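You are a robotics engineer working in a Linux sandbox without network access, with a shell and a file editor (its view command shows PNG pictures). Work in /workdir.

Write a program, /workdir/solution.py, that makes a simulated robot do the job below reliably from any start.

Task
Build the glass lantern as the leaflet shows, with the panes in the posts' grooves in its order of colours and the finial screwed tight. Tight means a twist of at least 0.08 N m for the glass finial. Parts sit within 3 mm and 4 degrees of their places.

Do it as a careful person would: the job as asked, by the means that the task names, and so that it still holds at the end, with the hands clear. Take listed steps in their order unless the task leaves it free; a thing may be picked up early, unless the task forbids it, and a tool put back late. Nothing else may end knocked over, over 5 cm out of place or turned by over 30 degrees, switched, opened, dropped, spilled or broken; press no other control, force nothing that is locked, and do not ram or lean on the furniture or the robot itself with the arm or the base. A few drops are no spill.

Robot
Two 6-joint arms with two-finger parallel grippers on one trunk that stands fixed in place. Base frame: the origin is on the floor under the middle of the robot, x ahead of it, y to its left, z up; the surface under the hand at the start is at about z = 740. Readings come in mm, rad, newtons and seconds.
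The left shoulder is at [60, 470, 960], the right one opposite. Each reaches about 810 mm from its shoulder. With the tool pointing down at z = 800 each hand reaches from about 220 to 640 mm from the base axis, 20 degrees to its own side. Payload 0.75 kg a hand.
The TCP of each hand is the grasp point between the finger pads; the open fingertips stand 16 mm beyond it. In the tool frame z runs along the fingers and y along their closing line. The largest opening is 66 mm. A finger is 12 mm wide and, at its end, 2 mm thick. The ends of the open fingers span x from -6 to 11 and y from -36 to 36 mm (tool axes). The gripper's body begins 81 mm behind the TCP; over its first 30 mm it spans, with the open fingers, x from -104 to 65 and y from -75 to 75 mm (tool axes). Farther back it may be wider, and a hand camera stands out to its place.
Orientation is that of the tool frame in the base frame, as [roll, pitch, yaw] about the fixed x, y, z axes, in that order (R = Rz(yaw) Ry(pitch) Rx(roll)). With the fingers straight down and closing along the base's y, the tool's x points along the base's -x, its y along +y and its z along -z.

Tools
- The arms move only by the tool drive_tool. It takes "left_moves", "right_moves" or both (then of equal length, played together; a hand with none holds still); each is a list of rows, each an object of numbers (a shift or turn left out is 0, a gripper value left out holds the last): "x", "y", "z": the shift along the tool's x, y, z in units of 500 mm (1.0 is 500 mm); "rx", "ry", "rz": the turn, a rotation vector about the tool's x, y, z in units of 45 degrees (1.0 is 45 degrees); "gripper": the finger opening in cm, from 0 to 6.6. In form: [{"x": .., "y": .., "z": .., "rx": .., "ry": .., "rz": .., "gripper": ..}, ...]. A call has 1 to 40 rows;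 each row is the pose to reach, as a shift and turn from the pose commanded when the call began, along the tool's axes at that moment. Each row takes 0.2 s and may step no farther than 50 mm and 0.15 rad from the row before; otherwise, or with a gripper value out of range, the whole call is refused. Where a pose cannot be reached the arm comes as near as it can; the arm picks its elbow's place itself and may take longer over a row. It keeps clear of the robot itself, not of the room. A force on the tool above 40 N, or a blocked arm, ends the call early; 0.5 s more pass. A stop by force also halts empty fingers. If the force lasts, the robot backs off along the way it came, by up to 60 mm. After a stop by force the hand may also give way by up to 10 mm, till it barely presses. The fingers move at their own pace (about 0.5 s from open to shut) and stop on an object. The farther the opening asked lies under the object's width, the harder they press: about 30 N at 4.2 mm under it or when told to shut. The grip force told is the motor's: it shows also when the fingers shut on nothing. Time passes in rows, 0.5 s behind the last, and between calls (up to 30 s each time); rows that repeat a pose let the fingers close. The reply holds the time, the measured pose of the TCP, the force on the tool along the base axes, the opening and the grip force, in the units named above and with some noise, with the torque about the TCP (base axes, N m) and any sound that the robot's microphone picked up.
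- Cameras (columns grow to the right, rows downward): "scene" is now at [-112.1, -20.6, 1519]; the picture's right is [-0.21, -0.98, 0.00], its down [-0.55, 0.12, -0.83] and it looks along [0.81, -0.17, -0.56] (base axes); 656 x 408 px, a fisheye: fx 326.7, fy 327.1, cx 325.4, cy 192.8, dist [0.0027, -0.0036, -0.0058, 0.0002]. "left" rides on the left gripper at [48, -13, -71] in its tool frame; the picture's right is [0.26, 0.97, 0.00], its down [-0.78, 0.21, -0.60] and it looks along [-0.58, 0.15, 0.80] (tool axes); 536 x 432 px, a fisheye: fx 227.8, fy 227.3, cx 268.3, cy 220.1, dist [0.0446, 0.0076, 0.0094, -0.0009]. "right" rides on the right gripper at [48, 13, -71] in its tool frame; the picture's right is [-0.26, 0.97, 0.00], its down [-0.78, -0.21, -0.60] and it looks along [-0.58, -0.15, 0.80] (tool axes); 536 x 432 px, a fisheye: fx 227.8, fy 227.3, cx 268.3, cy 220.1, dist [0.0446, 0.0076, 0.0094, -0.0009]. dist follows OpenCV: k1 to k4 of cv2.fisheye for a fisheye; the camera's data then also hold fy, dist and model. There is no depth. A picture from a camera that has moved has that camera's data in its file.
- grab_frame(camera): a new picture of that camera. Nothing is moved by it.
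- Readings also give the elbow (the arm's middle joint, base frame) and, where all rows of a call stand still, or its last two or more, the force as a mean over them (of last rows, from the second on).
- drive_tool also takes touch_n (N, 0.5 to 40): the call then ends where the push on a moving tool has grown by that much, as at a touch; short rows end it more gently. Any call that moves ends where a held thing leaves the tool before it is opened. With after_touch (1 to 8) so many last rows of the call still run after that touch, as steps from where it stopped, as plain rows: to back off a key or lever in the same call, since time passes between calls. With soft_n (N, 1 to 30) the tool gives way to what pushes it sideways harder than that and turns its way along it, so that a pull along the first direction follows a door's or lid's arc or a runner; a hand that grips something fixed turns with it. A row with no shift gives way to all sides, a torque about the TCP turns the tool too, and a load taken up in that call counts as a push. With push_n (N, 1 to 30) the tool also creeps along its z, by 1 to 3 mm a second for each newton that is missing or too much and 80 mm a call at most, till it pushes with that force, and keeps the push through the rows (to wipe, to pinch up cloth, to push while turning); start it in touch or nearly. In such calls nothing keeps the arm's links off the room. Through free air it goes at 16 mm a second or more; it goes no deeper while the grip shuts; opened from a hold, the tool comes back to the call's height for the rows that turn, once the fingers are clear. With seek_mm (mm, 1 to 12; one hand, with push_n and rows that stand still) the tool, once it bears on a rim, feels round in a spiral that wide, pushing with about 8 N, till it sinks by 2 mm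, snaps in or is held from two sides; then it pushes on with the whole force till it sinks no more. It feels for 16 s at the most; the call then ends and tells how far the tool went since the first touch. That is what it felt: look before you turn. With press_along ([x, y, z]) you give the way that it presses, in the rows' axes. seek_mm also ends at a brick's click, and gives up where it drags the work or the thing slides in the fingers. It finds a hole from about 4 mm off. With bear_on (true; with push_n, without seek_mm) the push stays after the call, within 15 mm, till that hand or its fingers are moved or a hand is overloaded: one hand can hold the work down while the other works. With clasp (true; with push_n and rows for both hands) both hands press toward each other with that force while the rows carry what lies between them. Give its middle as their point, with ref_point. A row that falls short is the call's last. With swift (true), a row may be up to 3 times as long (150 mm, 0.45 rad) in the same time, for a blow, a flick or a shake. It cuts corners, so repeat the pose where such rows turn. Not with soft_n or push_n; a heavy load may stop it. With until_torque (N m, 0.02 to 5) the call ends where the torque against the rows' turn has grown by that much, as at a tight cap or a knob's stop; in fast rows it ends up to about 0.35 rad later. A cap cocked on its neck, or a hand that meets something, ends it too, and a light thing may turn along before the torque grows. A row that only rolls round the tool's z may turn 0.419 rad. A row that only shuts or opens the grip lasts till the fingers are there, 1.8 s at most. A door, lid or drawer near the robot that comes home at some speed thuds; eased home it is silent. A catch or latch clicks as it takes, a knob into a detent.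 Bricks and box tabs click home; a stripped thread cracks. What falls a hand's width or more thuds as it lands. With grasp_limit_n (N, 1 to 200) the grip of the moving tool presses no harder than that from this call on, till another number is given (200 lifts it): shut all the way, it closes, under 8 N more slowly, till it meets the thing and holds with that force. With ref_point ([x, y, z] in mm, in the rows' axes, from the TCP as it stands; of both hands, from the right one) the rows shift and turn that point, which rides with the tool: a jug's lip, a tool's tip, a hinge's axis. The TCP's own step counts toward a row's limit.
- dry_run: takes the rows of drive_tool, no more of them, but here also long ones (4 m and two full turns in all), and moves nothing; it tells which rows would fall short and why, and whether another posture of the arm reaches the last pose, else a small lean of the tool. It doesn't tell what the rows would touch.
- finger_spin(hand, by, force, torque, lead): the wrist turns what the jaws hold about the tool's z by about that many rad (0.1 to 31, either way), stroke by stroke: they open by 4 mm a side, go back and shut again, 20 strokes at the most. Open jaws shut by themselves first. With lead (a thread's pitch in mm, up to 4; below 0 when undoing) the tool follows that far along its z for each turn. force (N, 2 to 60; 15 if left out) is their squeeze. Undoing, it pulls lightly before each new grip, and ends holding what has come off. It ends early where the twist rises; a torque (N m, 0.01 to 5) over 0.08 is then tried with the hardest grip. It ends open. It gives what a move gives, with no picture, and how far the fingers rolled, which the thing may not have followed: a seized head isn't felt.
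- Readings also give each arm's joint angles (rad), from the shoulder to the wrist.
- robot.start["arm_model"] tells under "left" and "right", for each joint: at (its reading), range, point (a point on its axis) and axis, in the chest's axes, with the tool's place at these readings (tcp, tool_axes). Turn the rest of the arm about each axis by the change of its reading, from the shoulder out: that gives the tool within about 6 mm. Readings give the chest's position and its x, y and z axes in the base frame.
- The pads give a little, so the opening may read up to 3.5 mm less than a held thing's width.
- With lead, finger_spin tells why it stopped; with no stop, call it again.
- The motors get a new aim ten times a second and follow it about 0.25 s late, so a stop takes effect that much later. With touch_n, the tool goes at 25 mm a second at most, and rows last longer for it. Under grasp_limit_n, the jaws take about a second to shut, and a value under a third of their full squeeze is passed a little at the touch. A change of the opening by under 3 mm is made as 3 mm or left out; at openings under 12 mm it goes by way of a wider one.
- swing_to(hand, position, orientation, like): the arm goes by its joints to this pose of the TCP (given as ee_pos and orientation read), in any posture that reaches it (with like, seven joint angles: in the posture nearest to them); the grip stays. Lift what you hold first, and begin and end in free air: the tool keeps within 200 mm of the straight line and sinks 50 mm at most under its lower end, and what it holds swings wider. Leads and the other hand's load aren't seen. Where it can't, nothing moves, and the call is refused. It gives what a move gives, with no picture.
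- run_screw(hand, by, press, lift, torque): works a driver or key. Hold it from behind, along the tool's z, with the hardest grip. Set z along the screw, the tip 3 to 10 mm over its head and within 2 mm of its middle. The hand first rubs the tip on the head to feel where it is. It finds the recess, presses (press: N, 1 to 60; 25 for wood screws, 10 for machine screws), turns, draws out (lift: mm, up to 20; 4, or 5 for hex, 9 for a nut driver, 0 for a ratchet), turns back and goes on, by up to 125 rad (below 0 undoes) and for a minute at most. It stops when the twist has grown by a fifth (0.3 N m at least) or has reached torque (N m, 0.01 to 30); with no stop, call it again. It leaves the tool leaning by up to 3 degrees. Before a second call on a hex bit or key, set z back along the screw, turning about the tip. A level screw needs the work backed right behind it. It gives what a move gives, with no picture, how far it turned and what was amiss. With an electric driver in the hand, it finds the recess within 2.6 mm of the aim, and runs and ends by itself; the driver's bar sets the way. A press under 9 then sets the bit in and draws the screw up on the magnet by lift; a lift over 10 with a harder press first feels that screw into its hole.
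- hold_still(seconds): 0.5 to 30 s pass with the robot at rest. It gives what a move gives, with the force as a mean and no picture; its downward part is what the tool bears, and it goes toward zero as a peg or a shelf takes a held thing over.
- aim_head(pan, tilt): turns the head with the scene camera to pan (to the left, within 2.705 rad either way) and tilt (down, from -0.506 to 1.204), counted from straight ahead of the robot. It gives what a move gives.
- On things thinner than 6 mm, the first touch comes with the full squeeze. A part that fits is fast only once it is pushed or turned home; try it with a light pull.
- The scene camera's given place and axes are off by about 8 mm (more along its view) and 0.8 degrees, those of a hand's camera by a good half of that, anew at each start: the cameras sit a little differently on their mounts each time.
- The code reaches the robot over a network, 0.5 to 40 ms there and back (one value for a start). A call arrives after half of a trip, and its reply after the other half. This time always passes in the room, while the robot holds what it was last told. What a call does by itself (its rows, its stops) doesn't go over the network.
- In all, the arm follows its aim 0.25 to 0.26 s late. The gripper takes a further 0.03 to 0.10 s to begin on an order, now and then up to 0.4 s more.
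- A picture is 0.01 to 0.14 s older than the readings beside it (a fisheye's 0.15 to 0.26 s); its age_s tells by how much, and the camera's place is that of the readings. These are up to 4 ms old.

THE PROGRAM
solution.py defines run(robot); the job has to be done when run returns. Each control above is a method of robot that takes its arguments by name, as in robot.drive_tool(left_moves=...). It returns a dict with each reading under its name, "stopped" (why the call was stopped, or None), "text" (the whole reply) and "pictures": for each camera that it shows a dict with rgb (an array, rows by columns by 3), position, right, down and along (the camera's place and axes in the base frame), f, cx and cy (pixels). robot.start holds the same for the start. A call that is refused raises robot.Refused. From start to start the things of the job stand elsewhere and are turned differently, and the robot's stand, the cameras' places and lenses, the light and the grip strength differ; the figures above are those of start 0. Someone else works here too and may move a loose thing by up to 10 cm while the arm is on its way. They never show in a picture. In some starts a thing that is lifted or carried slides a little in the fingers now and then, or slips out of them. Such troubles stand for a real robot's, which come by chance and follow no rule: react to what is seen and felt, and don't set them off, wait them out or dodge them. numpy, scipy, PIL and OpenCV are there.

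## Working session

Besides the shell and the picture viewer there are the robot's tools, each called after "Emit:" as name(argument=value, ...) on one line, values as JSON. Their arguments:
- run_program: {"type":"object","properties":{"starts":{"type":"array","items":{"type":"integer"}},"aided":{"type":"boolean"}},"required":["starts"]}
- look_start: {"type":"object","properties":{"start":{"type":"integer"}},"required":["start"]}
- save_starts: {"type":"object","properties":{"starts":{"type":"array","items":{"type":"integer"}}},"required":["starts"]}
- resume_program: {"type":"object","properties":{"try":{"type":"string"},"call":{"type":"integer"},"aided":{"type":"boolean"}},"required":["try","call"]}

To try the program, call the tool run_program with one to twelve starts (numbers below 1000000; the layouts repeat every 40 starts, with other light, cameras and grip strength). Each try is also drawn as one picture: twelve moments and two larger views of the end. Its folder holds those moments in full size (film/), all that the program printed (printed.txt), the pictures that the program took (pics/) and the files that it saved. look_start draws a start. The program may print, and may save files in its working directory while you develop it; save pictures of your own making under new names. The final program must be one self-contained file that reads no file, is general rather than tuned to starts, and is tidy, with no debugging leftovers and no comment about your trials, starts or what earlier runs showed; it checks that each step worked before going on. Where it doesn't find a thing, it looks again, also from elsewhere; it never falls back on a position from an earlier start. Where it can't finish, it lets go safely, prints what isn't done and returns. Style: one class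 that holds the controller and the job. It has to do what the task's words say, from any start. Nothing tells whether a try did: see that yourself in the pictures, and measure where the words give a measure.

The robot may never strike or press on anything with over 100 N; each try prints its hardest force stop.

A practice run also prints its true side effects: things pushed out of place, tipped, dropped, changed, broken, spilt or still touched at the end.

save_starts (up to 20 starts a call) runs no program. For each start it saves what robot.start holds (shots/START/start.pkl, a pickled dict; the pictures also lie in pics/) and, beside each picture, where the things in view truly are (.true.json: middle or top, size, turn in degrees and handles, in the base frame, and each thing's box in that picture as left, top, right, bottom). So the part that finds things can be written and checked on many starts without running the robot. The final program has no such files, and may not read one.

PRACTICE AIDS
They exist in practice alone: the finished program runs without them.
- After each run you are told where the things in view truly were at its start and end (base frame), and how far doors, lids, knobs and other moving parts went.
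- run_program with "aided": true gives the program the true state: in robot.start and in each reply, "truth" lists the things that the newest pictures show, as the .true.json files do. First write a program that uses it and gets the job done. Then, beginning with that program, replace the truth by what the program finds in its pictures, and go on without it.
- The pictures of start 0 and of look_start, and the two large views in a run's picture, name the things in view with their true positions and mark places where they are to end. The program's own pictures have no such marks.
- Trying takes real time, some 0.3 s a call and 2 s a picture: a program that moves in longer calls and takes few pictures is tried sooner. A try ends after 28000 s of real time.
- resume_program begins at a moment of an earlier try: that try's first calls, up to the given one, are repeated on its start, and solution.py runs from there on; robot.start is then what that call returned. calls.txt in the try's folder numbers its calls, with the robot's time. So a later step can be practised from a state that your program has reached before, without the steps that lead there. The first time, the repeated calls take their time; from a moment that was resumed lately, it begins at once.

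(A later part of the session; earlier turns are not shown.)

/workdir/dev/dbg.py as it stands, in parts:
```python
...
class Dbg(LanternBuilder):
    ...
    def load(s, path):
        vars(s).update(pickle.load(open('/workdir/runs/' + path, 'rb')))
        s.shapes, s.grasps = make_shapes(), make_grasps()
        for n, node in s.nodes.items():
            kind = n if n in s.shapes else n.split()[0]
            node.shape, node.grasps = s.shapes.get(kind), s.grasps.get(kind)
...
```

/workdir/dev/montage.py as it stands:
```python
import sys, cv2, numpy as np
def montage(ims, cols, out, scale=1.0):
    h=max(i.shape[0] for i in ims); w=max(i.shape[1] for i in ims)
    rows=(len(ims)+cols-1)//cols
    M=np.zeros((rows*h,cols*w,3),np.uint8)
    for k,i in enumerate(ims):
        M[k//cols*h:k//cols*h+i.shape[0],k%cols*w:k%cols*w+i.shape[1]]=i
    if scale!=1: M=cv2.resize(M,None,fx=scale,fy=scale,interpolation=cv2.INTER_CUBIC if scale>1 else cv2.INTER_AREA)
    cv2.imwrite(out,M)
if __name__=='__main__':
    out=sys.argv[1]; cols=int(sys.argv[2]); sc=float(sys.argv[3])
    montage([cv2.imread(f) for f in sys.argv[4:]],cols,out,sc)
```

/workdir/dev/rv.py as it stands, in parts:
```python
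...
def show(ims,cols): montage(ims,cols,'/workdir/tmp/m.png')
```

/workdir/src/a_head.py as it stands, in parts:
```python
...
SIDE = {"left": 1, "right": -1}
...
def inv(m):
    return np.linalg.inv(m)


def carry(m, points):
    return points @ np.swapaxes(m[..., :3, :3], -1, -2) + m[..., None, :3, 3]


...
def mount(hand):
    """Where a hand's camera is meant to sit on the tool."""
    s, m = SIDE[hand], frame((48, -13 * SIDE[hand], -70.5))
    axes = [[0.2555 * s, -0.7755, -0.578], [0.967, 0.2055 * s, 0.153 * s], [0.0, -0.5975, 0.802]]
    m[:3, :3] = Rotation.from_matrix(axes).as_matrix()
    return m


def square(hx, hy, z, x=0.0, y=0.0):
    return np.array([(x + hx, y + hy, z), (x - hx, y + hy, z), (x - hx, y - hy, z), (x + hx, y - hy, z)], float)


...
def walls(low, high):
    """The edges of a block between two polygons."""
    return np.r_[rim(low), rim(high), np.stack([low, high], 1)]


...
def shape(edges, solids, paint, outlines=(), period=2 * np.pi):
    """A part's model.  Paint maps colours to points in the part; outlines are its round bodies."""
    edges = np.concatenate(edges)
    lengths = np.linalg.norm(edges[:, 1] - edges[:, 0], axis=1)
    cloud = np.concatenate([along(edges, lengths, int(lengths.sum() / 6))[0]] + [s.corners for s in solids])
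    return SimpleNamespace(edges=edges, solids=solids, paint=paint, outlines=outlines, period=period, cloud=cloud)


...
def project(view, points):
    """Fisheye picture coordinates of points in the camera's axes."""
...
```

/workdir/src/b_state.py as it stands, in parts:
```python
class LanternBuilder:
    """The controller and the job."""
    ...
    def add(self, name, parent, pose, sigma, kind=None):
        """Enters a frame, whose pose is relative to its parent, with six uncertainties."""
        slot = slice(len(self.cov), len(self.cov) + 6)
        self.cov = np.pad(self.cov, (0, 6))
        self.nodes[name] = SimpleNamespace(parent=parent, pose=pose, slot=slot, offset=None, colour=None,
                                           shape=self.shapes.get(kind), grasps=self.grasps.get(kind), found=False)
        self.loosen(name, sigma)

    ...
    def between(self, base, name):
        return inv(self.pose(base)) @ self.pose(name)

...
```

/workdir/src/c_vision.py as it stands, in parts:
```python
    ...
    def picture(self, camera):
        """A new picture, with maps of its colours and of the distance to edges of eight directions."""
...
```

```bash
cd /workdir
cat dev/mock.py dev/p3.py dev/lay.py; python - <<'EOF'
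import json
L=json.load(open('/workdir/dev/layouts.json')); print(type(L), len(L)); k=list(L)[0] if isinstance(L,dict) else 0; print(json.dumps(L[k])[:1500])
EOF
```

```text
import sys,glob,json,pickle,time
src=''.join(open(f).read() for f in sorted(glob.glob('/workdir/src/[a-z]_*.py'))); exec(compile(src,'src','exec'))
np.set_printoptions(precision=2,suppress=True,linewidth=200)
L=json.load(open('/workdir/dev/layouts.json'))
ST=pickle.load(open('/workdir/shots/0/start.pkl','rb'))
def mock(k):
    b=LanternBuilder(SimpleNamespace(start=ST)); b.enter_parts(); T=[]; b.front=(0,245.)
    for t in L[str(k)]:
        if not any(u['name']==t['name'] and np.linalg.norm(np.subtract(u['centre'],t['centre']))<8 for u in T): T.append(t)
    P=lambda t: upright(*t['centre'][:2],t['foot_top_z'][0],np.radians(t['yaw'])); f=lambda s:[t for t in T if s in t['name']]
    for n,s in (('plinth','plinth'),('roof','roof'),('tea light','light'),('finial','finial')): b.nodes[n].pose=P(f(s)[0]) if f(s) else upright(600,-400,740)
    ps=sorted(f('corner post'),key=lambda t:t['centre'][1]); c=np.array([t['centre'] for t in ps]); d=c[-1]-c[0]
    b.nodes['post stand'].pose=upright(*c.mean(0)[:2],740,np.arctan2(d[1],d[0]))
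    for n,t in zip(POSTS,ps): b.nodes[n].pose=inv(b.pose('post stand'))@P(t)
    ps=f('lantern pane'); b.nodes['pane stand'].pose=upright(*np.mean([t['centre'] for t in ps],0)[:2],740,np.radians(ps[0]['yaw']))
    for n,t in zip(PANES,ps): b.nodes[n].pose=inv(b.pose('pane stand'))@P(t); b.nodes[n].colour=t['name'].split()[0]
    for n in b.nodes.values(): n.found=n.shape is not None
    return b
def tilt(p): return np.arccos(-p.grasp[2,2])
from mock import *
import lay
ims=[]
def D(p): return f'{p.hand[0]}{tilt(p)*10:.0f}:{p.score*100:.0f} ' if p else 'NONE '
for k in map(int,sys.argv[1:]) if sys.argv[1:] else range(40):
    b=mock(k); t0=time.time(); S=b.plan_site(); o=f'{k:2d} '
    if S is not None:
        for n in LOOSE:
            if b.gaps('plinth',[S],[n])[0]<15:
                p=b.plan_aside(n,S,SEATS[n]); o+=n[:3]+'>'+D(p)
                if p: b.nodes[n].pose=p.seat
        p=b.plan('plinth',S@QUARTERS,30); o+='pl>'+D(p)
        if p: b.nodes['plinth'].pose=p.seat
    S=b.pose('plinth'); o+=f'{S[0,3]:.0f},{S[1,3]:.0f},{np.degrees(heading(S))%90:.0f} | '; ims.append(lay.draw(k,(*S[:2,3],heading(S))))
    def loose(n,rise):
        o=''
        for i in range(3):
            p=b.plan(n,S@SEATS[n],rise,steep=n=='finial')
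            if p and p.score>.15: break
            p=b.plan_aside(n,S,SEATS[n]); o+='>'+D(p)
            if p: b.nodes[n].pose=p.seat
        if p: b.nodes[n].parent='plinth'; b.nodes[n].pose=inv(S)@p.seat
        return o+D(p)+'| '
    p=b.plan('finial',S@SEATS['finial'],15,steep=True)
    if not p or p.score<.25:
        p=b.plan_aside('finial',S,SEATS['finial']); o+='F'+D(p)
        if p: b.nodes['finial'].pose=p.seat
    o+=loose('tea light',30)
    posts,sockets=list(POSTS),[0,1,2,3]
    while posts:
        p=b.plan_post(posts,sockets); o+=D(p)
        if not p: break
        b.nodes[p.name].parent='plinth'; b.nodes[p.name].pose=inv(S)@p.seat; posts.remove(p.name); sockets.remove(int(np.round(heading(inv(S)@p.seat)/QUARTER))%4)
    o+='| '; best=None
    for k0 in range(4):
        ps=[b.plan(b.pane(c),S@PANE_SEATS.reshape(4,2,4,4)[(AROUND.index(c)+k0)%4],125) for c in FITTING]
        l=sum((.55-(p.score if p else -1))**2 for p in ps)
        if best is None or l<best[0]: best=l,ps
    o+=''.join(D(p) for p in best[1])+'| '
    for n in PANES: b.nodes[n].found=False
    print(o+loose('roof',25)+loose('finial',15)+f'{time.time()-t0:.0f}s')
if len(ims)==40: lay.sheet(ims)
import json,numpy as np,cv2,sys
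L=json.load(open('/workdir/dev/layouts.json'))
S=0.27
def px(x,y): return (int((520-y)*S),int((800-x)*S))
C={'plinth':(30,60,110),'roof':(60,60,60),'stand':(120,190,230),'post':(0,120,200),'teal':(160,160,0),'yellow':(0,220,220),'red':(0,0,230),'blue':(230,60,0),'light':(200,0,200),'finial':(0,170,0),'leaflet':(200,200,200)}
def draw(k,extra=None):
    im=np.full((int(620*S),int(1040*S),3),255,np.uint8)
    for s in (1,-1):
        for r in (560,680): cv2.circle(im,px(60,470*s),int(r*S),(215,215,215),1)
    for t in sorted(L[str(k)],key=lambda t:-t['size'][0]*t['size'][1]):
        n=t['name']; key=n.split()[0] if n.endswith(' pane') else n.split()[-1]
        a=np.radians(t['yaw']); R=np.array([[np.cos(a),-np.sin(a)],[np.sin(a),np.cos(a)]])
        P=np.array([[1,1],[1,-1],[-1,-1],[-1,1]])*t['size'][:2]/2@R.T+t['centre'][:2]
        P=np.array([px(*p) for p in P]); cv2.fillConvexPoly(im,P,C[key]); cv2.polylines(im,[P],True,C[key],2 if 'pane' in n and key!='stand' else 1)
    if extra is not None:
        x,y,a=extra; R=np.array([[np.cos(a),-np.sin(a)],[np.sin(a),np.cos(a)]])
        P=np.array([px(*p) for p in np.array([[1,1],[1,-1],[-1,-1],[-1,1]])*64@R.T+(x,y)]); cv2.polylines(im,[P],True,(0,0,255),1)
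    cv2.putText(im,str(k),(3,14),0,.5,(0,0,0)); cv2.rectangle(im,(0,0),im.shape[1::-1],(0,0,0)); return im
def sheet(ims): cv2.imwrite('/workdir/tmp/m.png',np.vstack([np.hstack(ims[i:i+5]) for i in range(0,40,5)]))
if __name__=='__main__': sheet([draw(k) for k in range(40)])
<class 'dict'> 40
[{"name": "lantern plinth", "centre": [343.0, 26.0, 755.0], "size": [128.0, 128.0, 30.0], "yaw": -67.0, "tilt": 0, "foot_top_z": [740.0, 770.0], "box": [312, 27, 434, 154]}, {"name": "grooved corner post", "centre": [495.0, 248.0, 812.0], "size": [18.0, 18.0, 129.0], "yaw": -80.0, "tilt": 0, "foot_top_z": [748.0, 877.0]}, {"name": "grooved corner post", "centre": [505.0, 194.0, 812.0], "size": [18.0, 18.0, 129.0], "yaw": -80.0, "tilt": 0, "foot_top_z": [748.0, 877.0]}, {"name": "grooved corner post", "centre": [515.0, 140.0, 812.0], "size": [18.0, 18.0, 129.0], "yaw": 10.0, "tilt": 0, "foot_top_z": [748.0, 877.0]}, {"name": "grooved corner post", "centre": [525.0, 86.0, 812.0], "size": [18.0, 18.0, 129.0], "yaw": -170.0, "tilt": 0, "foot_top_z": [748.0, 877.0], "box": [421, 213, 449, 243]}, {"name": "teal lantern pane", "centre": [434.0, -230.0, 802.0], "size": [77.0, 4.0, 113.0], "yaw": -113.0, "tilt": 2, "foot_top_z": [746.0, 859.0], "box": [192, 183, 248, 231]}, {"name": "yellow lantern pane", "centre": [361.0, -198.0, 802.0], "size": [77.0, 4.0, 113.0], "yaw": -113.0, "tilt": 2, "foot_top_z": [746.0, 859.0], "box": [180, 133, 256, 174]}, {"name": "red lantern pane", "centre": [387.0, -332.0, 802.0], "size": [77.0, 4.0, 113.0], "yaw": -113.0, "tilt": 2, "foot_top_z": [746.0, 859.0], "box": [108, 172, 181, 210]}, {"name": "blue lantern pane", "centre": [316.0, -301.0, 802.0], "size": [77.0, 4.0, 113.0], "yaw": -113.0, "tilt": 2, "foot_top_z": [746.0, 859.0], "box": [97, 123
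```

```bash
cd /workdir/dev; time python p3.py
```

```text
 0 tea>r2:55 pl>l5:48 338,-36,20 | r2:55 | l5:48 l5:51 l2:55 l2:55 | r2:55 r2:55 r3:54 r5:50 | l3:53 | >l8:2 >l8:21 >l8:21 l8:21 | 4s
 1 pl>l2:55 338,48,20 | Fl5:40 l2:55 | l2:55 l2:55 l2:55 l2:55 | r5:50 r6:25 l3:17 r3:51 | l2:55 | l0:55 | 1s
 2 377,79,60 | Fr8:-9 l3:53 | l2:55 l2:55 l2:55 l2:55 | r6:38 NONE NONE NONE | l2:55 | l0:55 | 2s
 3 pl>l2:55 314,-48,90 | Fr5:38 r2:55 | l6:45 l5:51 l3:54 l2:55 | r3:53 r2:55 r2:55 r2:55 | l3:53 | r0:55 | 1s
 4 fin>rnan:55 pl>l5:38 326,-24,10 | r2:55 | l5:51 l3:54 l2:55 l2:55 | r5:50 r3:51 r2:55 r2:55 | l3:53 | r0:53 | 1s
 5 pl>l3:53 314,-24,0 | r2:55 | l3:50 l5:51 l2:55 l2:55 | r3:54 r2:55 r3:54 r5:42 | l3:53 | r0:55 | 1s
 6 roo>l2:55 pl>l5:48 338,24,20 | Fl3:50 r5:41 | l3:54 l2:55 l2:55 l2:55 | r6:40 r6:28 r3:54 r3:54 | l2:55 | l0:48 | 1s
 7 pl>l2:55 314,-48,90 | l5:48 | l8:37 l5:40 l3:54 l2:55 | r2:55 r2:55 r2:55 r3:51 | l3:52 | r0:55 | 1s
 8 pl>l2:55 314,-36,90 | FNONE l2:55 | l6:45 l3:54 l2:55 l2:55 | r2:54 r2:55 r2:55 r5:49 | l3:53 | >r6:31 r0:55 | 2s
 9 pl>l2:55 314,-48,90 | Fr5:43 >NONE >NONE >NONE NONE | l6:44 l5:50 l3:54 l2:55 | r2:55 r2:55 r2:55 r5:42 | l3:53 | r0:55 | 4s
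10 tea>r2:55 pl>r5:48 314,-60,90 | r2:55 | l6:42 l5:51 l3:54 l2:55 | r2:55 r2:55 r3:54 r2:55 | l3:49 | >r6:33 r0:55 | 3s
11 pl>l3:53 338,72,80 | Fr0:55 l2:55 | l3:54 l2:55 l2:55 l2:55 | r6:40 NONE r5:47 NONE | l8:20 | >r6:28 >r6:28 >r6:28 r6:28 | 4s
12 pl>l3:53 326,12,10 | Fr6:17 r3:53 | l5:51 l3:54 l2:55 l2:55 | r2:54 r6:37 r5:47 r2:55 | l2:55 | >l6:33 l0:44 | 2s
13 pl>l2:55 314,-12,90 | r2:55 | l3:40 l5:51 l2:55 l6:44 | r3:54 r2:55 r2:55 r5:35 | l2:55 | r0:49 | 2s
14 pl>l2:55 326,12,10 | Fl5:42 >r8:1 r2:55 | l5:51 l3:54 l2:55 l2:55 | r5:47 r2:55 r3:54 r5:29 | l2:55 | l0:44 | 2s
15 pl>l2:55 326,-24,10 | Fl6:32 l3:53 | l5:51 l3:54 l2:55 l2:55 | r3:51 r2:55 r2:55 r5:47 | l3:53 | >r6:33 r0:53 | 1s
16 pl>l2:55 314,12,90 | FNONE >NONE >NONE >NONE NONE | l3:54 l3:54 l3:54 l3:54 | r3:50 r5:40 r3:54 r5:4 | l2:55 | >NONE >NONE >NONE NONE | 5s
17 fin>r0:55 pl>l2:55 314,-24,90 | l6:40 | l5:51 l3:54 l2:55 l2:55 | r3:54 r2:55 r3:52 r5:37 | l3:53 | r0:55 | 2s
18 pl>l3:53 314,72,0 | Fl3:50 r3:53 | l2:55 l2:55 l2:55 l2:55 | r5:50 NONE r5:22 NONE | >l8:-1 l2:55 | l0:55 | 2s
19 pl>l2:55 314,-12,0 | l2:55 | l9:22 l8:37 l6:44 l6:45 | r6:39 r3:54 r2:55 r2:55 | l2:55 | >r6:33 r0:49 | 2s
20 tea>l2:55 pl>r2:55 314,-24,0 | FNONE l2:55 | l5:51 l3:54 l2:55 l2:55 | r3:54 r2:54 r3:54 r5:27 | l3:51 | >r6:31 r0:55 | 1s
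21 tea>l2:55 pl>l2:55 314,-12,0 | l2:55 | l5:50 l5:51 l2:55 l2:55 | r3:54 r2:55 r3:54 r5:35 | l2:55 | r0:49 | 2s
22 pl>l2:55 326,-12,10 | Fr3:48 r5:48 | l5:51 l3:54 l2:55 l2:55 | r5:47 r5:50 r2:55 r2:55 | l2:54 | r0:44 | 1s
23 pl>r2:55 314,-12,0 | >r8:7 r2:55 | l5:50 l5:51 l3:54 l3:54 | r3:54 r2:55 r2:55 r5:35 | l2:55 | r0:49 | 2s
24 tea>r2:55 fin>r2:54 pl>l3:52 326,-24,10 | r2:55 | l5:51 l3:54 l2:55 l2:55 | r3:51 r2:55 r2:55 r5:50 | l3:53 | r0:53 | 1s
25 tea>l2:55 pl>r3:53 314,-12,90 | Fl6:3 l2:55 | l5:50 l5:51 l2:55 l2:55 | r6:39 r3:54 r2:55 r2:55 | l2:55 | r0:49 | 2s
26 pl>r2:55 326,-24,80 | FNONE r0:54 | l6:45 l5:51 l3:54 l2:55 | r3:54 r5:41 r2:55 r5:13 | l3:53 | >r6:-5 r0:53 | 3s
27 fin>r0:55 pl>l2:55 314,-24,0 | l2:55 | l5:51 l3:54 l2:55 l2:55 | r3:54 r2:55 r5:50 r5:42 | l3:51 | r0:55 | 1s
28 pl>l6:40 326,-24,10 | Fl6:32 r2:55 | l5:51 l3:54 l2:55 l2:55 | r2:55 r3:54 r5:47 r5:14 | l3:53 | >r6:33 r0:53 | 3s
29 pl>l2:55 326,24,10 | Fl5:43 r3:53 | l5:49 l3:54 l2:55 l2:55 | r3:54 r6:25 r5:28 NONE | l2:55 | l0:53 | 2s
30 pl>l2:55 314,-24,0 | l5:48 | l5:42 l5:51 l2:55 l2:55 | r3:54 r2:47 r2:55 r5:42 | l3:53 | r0:55 | 1s
31 338,235,78 | Fr2:54 l2:55 | l2:55 l2:55 l2:55 l2:55 | NONE NONE l5:50 l6:17 | l2:53 | l0:55 | 1s
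32 pl>l2:55 326,12,10 | Fl5:43 r0:54 | l6:44 l5:48 l5:51 l3:54 | r2:54 r6:37 r5:47 r3:54 | l2:55 | l0:44 | 2s
33 pl>l2:55 326,-36,80 | Fl6:19 r2:55 | l8:37 l6:45 l5:51 l3:53 | r2:55 r5:50 r3:54 r5:8 | l3:53 | r0:55 | 2s
34 pl>l2:55 326,-12,10 | l6:37 | l5:51 l5:51 l2:55 l2:55 | r2:55 r5:47 r5:50 r2:55 | l2:54 | >r6:33 r0:44 | 1s
35 pl>l2:55 338,36,30 | Fl5:36 r2:54 | l3:54 l3:54 l2:55 l2:55 | r3:53 r6:28 r5:38 NONE | l2:55 | l0:55 | 2s
36 pl>l2:55 338,24,20 | Fl3:50 l3:53 | l3:54 l2:55 l2:55 l2:55 | r6:40 r6:28 r3:54 r3:54 | l2:55 | l0:48 | 1s
37 tea>l2:55 pl>r6:22 326,-12,10 | l2:55 | l5:51 l3:54 l2:55 l2:55 | r2:55 r2:55 r5:47 r5:50 | l2:54 | r0:28 | 1s
38 pl>l2:55 326,-24,10 | Fl6:32 r5:48 | l5:51 l3:54 l2:55 l2:55 | r2:55 r2:55 r5:50 r5:47 | l3:53 | >r6:33 r0:53 | 1s
39 pl>r2:55 314,-12,90 | FNONE r2:55 | l5:48 l9:5 l3:54 NONE | r3:54 r3:54 r2:55 r5:31 | l2:55 | >NONE >NONE >NONE NONE | 3s/workdir/dev/mock.py:19: RuntimeWarning: invalid value encountered in arccos
  def tilt(p): return np.arccos(-p.grasp[2,2])

real	1m14.556s
user	1m9.837s
sys	0m4.772s
```

View /workdir/tmp/m.png

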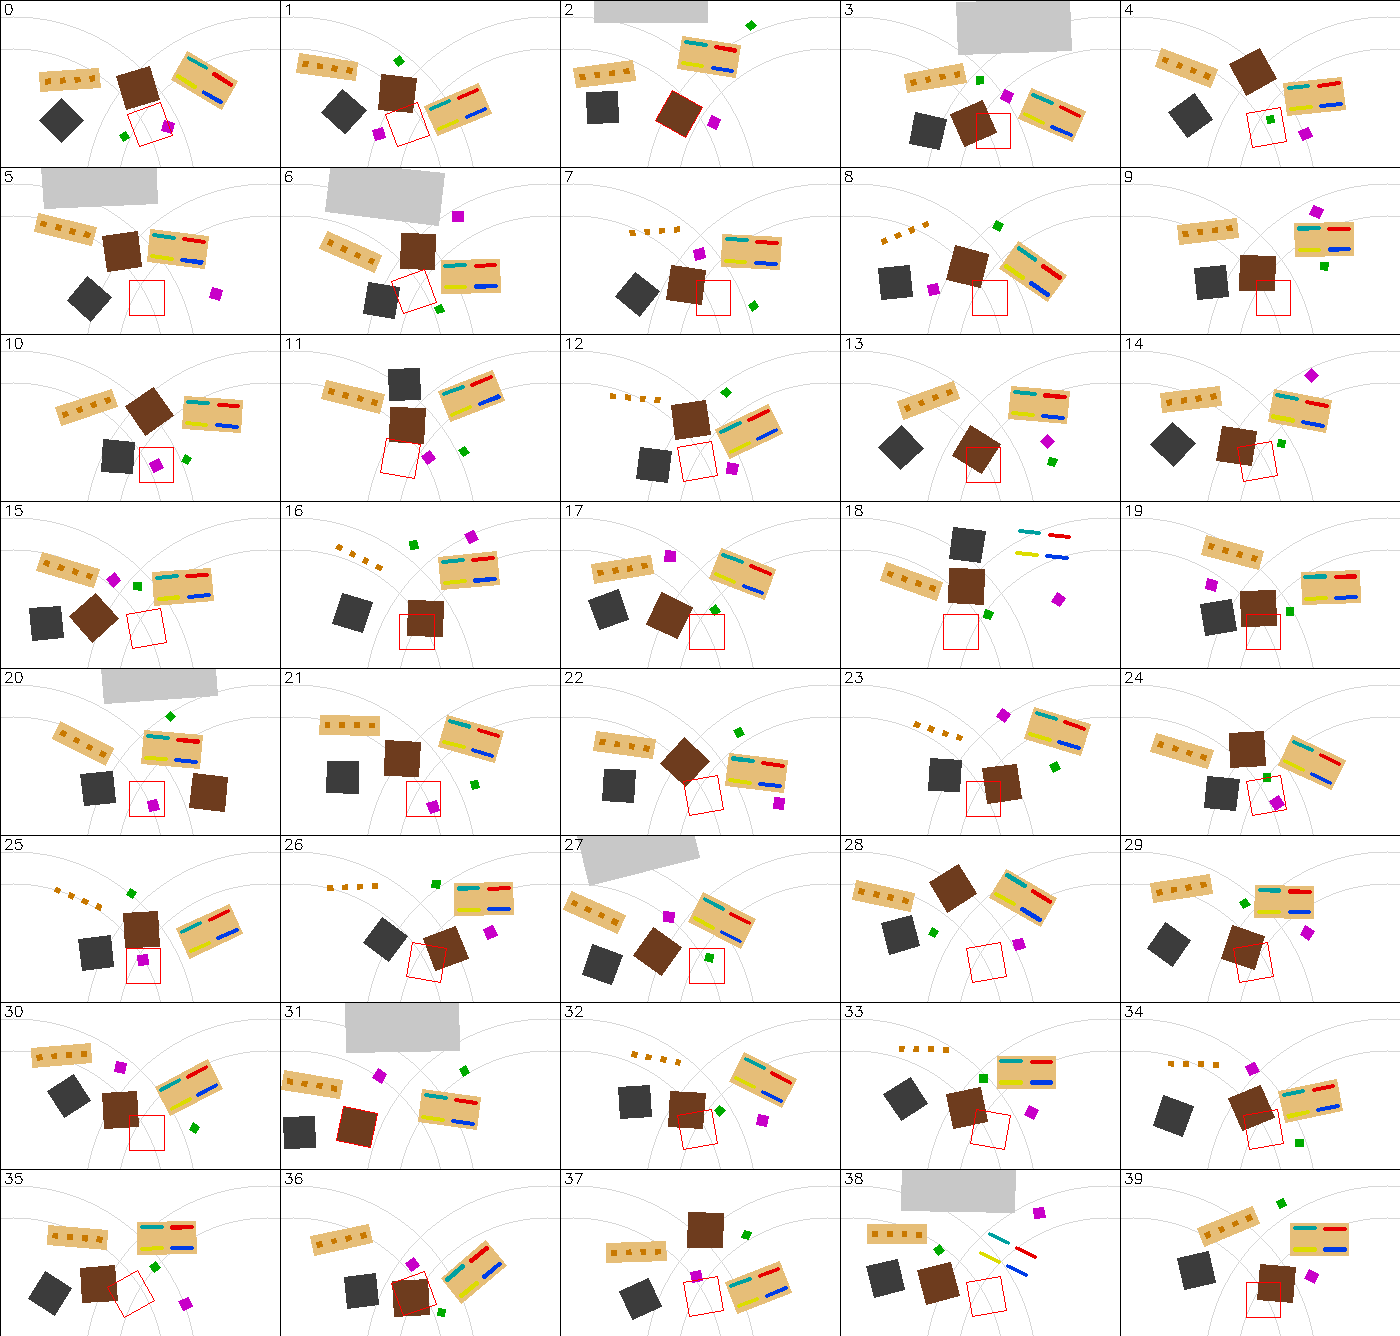

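```bash
cd /workdir/dev; cat > g2.py <<'EOF'
from rv import *
ims=[]
def overlay(b,v,rgb,hand,sc,r,z=-90):
    im=cv2.resize((255*(rgb[:,:,::-1]/255.)**.45).astype(np.uint8),None,fx=sc,fy=sc,interpolation=cv2.INTER_CUBIC)
    P=b.between(v.camera,hand+' tool')
    for e in walls(square(84.5,75,-81,-19.5),square(84.5,75,-111,-19.5)):
        p=(project(v,carry(P,np.linspace(*e,12)))+.5)*sc-.5; cv2.polylines(im,[np.int32(p)],False,(255,0,255),1)
    c=project(v,carry(P,np.array([[0,0,z]])))[0]; c=np.clip(c,r,np.array(v.open.shape[::-1])-r).astype(int)*sc
    return np.ascontiguousarray(im[c[1]-r*sc:c[1]+r*sc,c[0]-r*sc:c[0]+r*sc])
import os
for run in ('022_start53',):
  for f in sorted(glob.glob(f'/workdir/runs/{run}/v*.pkl')):
    i=int(f[-7:-4]); b,cam=load(run,i,True)
    if cam=='scene': continue
    o='left' if cam=='right' else 'right'; p=b.between(cam,o+' tool')[:3,3]
    if np.linalg.norm(p)<600 and p[2]>0.4*np.linalg.norm(p): print(i,cam,p); ims.append(overlay(b,b.picture(cam),b.d['data']['rgb'],o,5,64))
for s in (0,1):
    st=pickle.load(open(f'/workdir/shots/{s}/start.pkl','rb'))
    b=LanternBuilder(SimpleNamespace(start=st,grab_frame=lambda camera:st)); v=b.picture('scene')
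    for h in SIDE: ims.append(overlay(b,v,st['pictures']['scene']['rgb'],h,4,80))
show(ims[-6:],3)
EOF
python g2.py
```

```text
108 right [133.28 348.82 371.38]
109 right [140.24 293.07 445.87]
110 right [140.48 307.31 433.59]
111 right [135.78 331.1  434.42]
112 right [137.84 372.74 348.03]
113 right [136.05 371.03 345.93]
114 right [141.9  405.63 312.7 ]
115 right [142.04 437.86 279.35]
116 right [134.56 424.18 297.7 ]
135 right [215.12 279.93 415.27]
136 right [218.21 216.1  475.18]
137 right [219.77 232.01 467.95]
138 right [219.17 252.47 472.02]
139 right [220.63 310.15 392.6 ]
140 right [218.84 316.27 386.85]
141 right [225.74 345.97 361.94]
142 right [226.96 384.43 333.6 ]
143 right [222.68 372.12 351.81]
163 left [105.02 394.83 332.58]
164 right [316.66 -75.4  454.81]
165 left [ 97.62 397.78 343.83]
166 right [317.41 -81.5  452.83]
167 left [101.03 398.47 341.54]
168 right [316.03 -93.52 450.82]
169 left [103.42 405.5  328.26]
170 left [112.07 386.46 338.28]
```

View /workdir/tmp/m.png

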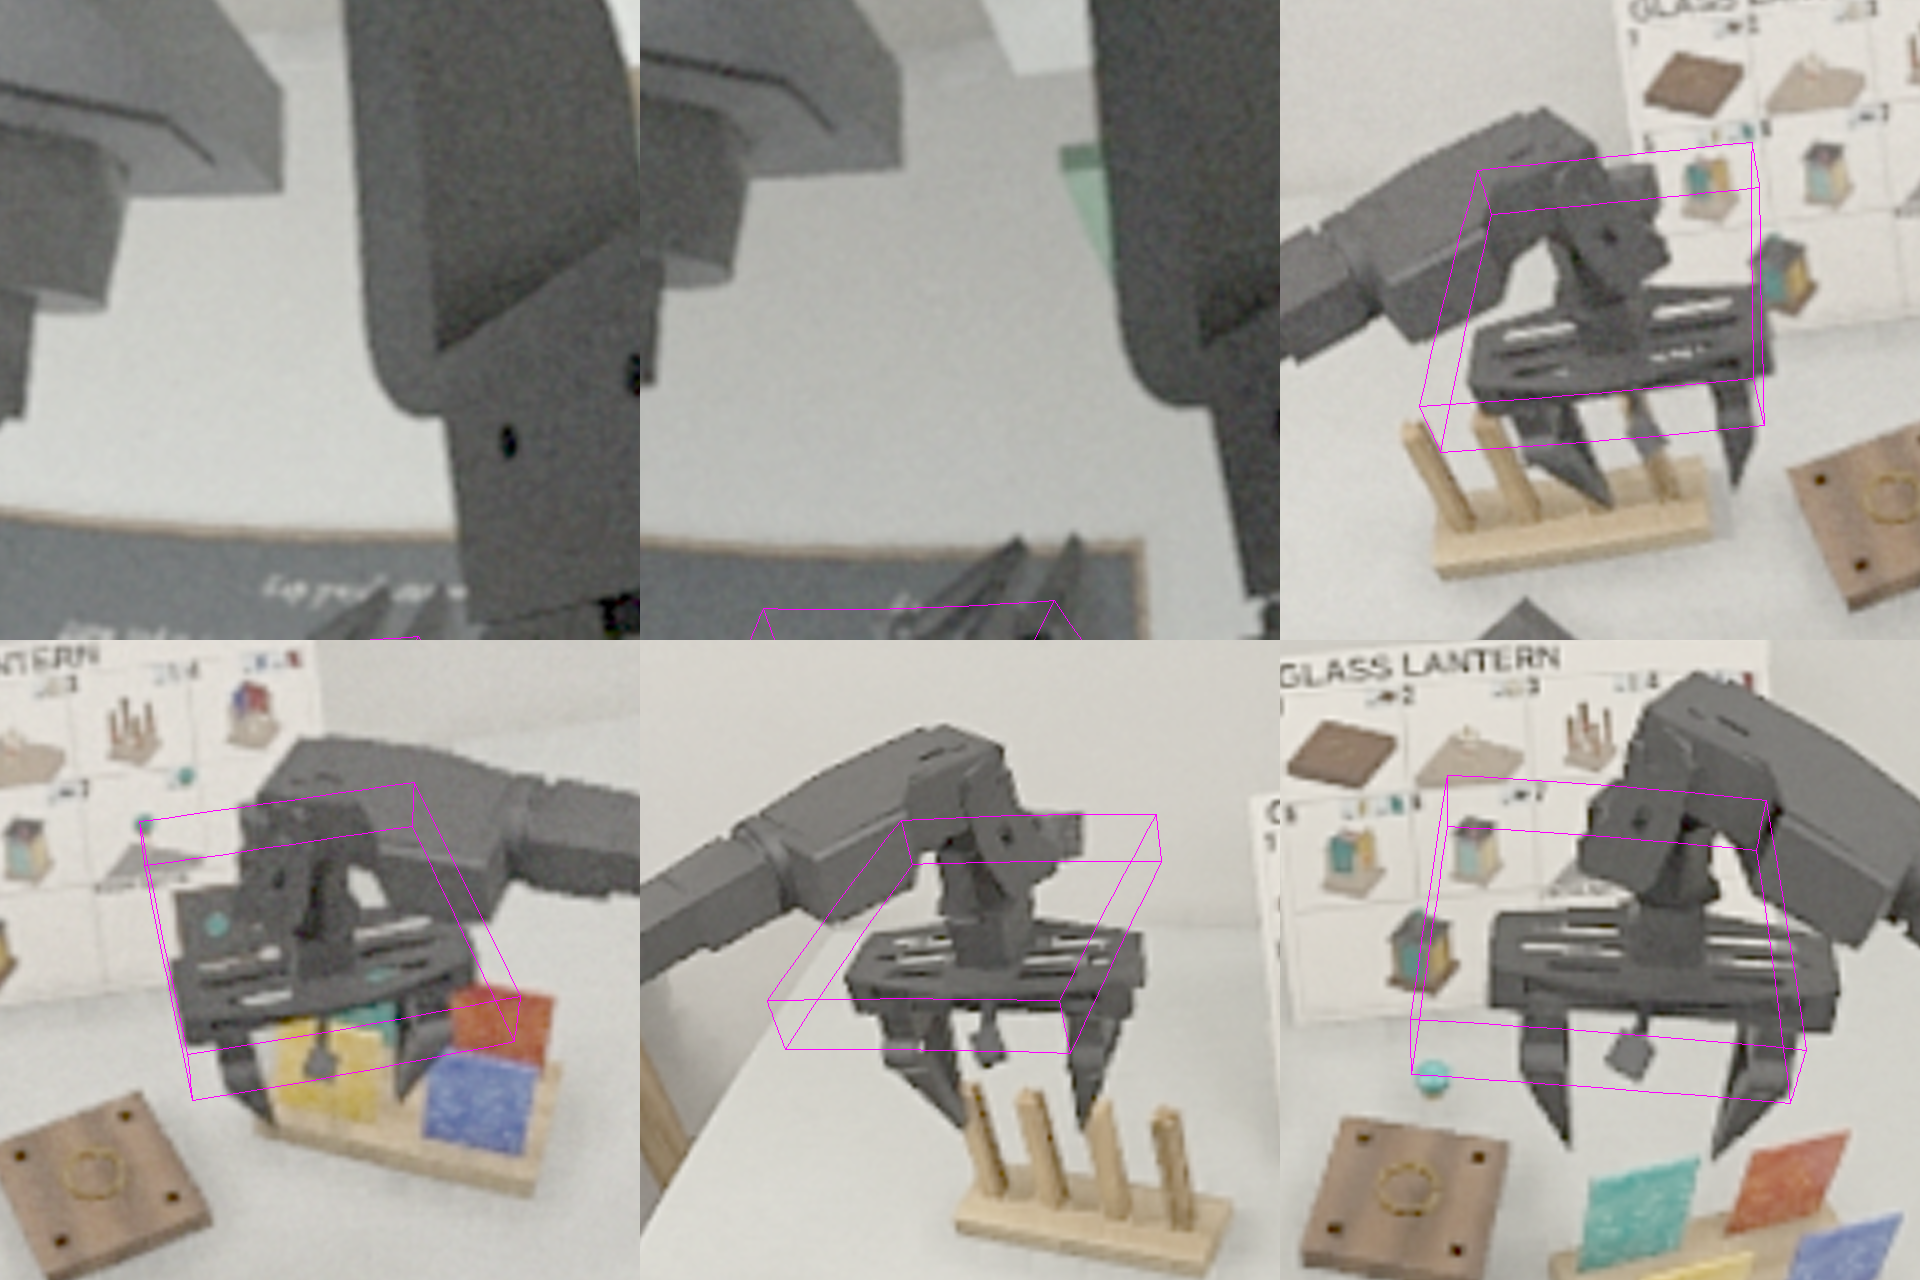

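```bash
cd /workdir/dev; cat > g3.py <<'EOF'
from rv import *
def box(xs,ys,zs): return walls(square((xs[1]-xs[0])/2,(ys[1]-ys[0])/2,zs[0],sum(xs)/2,sum(ys)/2),square((xs[1]-xs[0])/2,(ys[1]-ys[0])/2,zs[1],sum(xs)/2,sum(ys)/2))
def overlay(b,v,rgb,hand,sc,r,z=-90):
    im=cv2.resize((255*(rgb[:,:,::-1]/255.)**.45).astype(np.uint8),None,fx=sc,fy=sc,interpolation=cv2.INTER_CUBIC)
    P=b.between(v.camera,hand+' tool')
    for E,col in ((box((-35,35),(-75,75),(-81,-120)),(255,0,255)),(box((-104,0),(-28,28),(-81,-130)),(0,255,0)),(carry(mount(hand),box((-14,14),(-14,14),(-26,2))),(0,255,255))):
      for e in E:
        p=(project(v,carry(P,np.linspace(*e,12)))+.5)*sc-.5; cv2.polylines(im,[np.int32(p)],False,col,1)
    c=project(v,carry(P,np.array([[0,0,z]])))[0]; c=np.clip(c,r,np.array(v.open.shape[::-1])-r).astype(int)*sc
    return np.ascontiguousarray(im[c[1]-r*sc:c[1]+r*sc,c[0]-r*sc:c[0]+r*sc])
import os
C=[]
for f in sorted(glob.glob(f'/workdir/runs/*/v*.pkl')):
    try: d=pickle.load(open(f,'rb')); P=d['poses']; cam=d['camera']
    except Exception as e: continue
    for o in SIDE:
        if o==cam or o+' tool' not in P: continue
        m=inv(P[cam])@P[o+' tool']; p=(m@[0,0,-80,1])[:3]; D=np.linalg.norm(p)
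        if D<420 and p[2]>0.75*D: C.append((D,f.split('/')[-2],int(f[-7:-4]),o,(m[:3,:3].T@p/D).round(2)))
C.sort(key=lambda c:c[0]*(1.5-abs(c[4][1])))
ims=[]; seen=set()
for c in C:
    if (c[1],c[2]//6) in seen: continue
    seen.add((c[1],c[2]//6))
    try: b,cam=load(c[1],c[2],True); ims.append(overlay(b,b.picture(cam),b.d['data']['rgb'],c[3],3,110)); print(c)
    except Exception as e: print(e); continue
    if len(ims)==6: break
show(ims,3)
EOF
python g3.py
```

```text
(np.float64(161.22072354724727), '011_start49', 63, 'left', array([-0.48,  0.85, -0.22]))
(np.float64(161.90753255108294), '011_start49', 57, 'left', array([-0.49,  0.84, -0.23]))
(np.float64(162.15893089669623), '011_start49', 53, 'left', array([-0.48,  0.84, -0.24]))
(np.float64(172.49812482371038), '011_start49', 41, 'left', array([-0.46,  0.83, -0.32]))
(np.float64(168.3475916801412), '011_start49', 46, 'left', array([-0.52,  0.8 , -0.3 ]))
(np.float64(176.12371068770236), '011_start49', 31, 'left', array([-0.48,  0.81, -0.35]))
```

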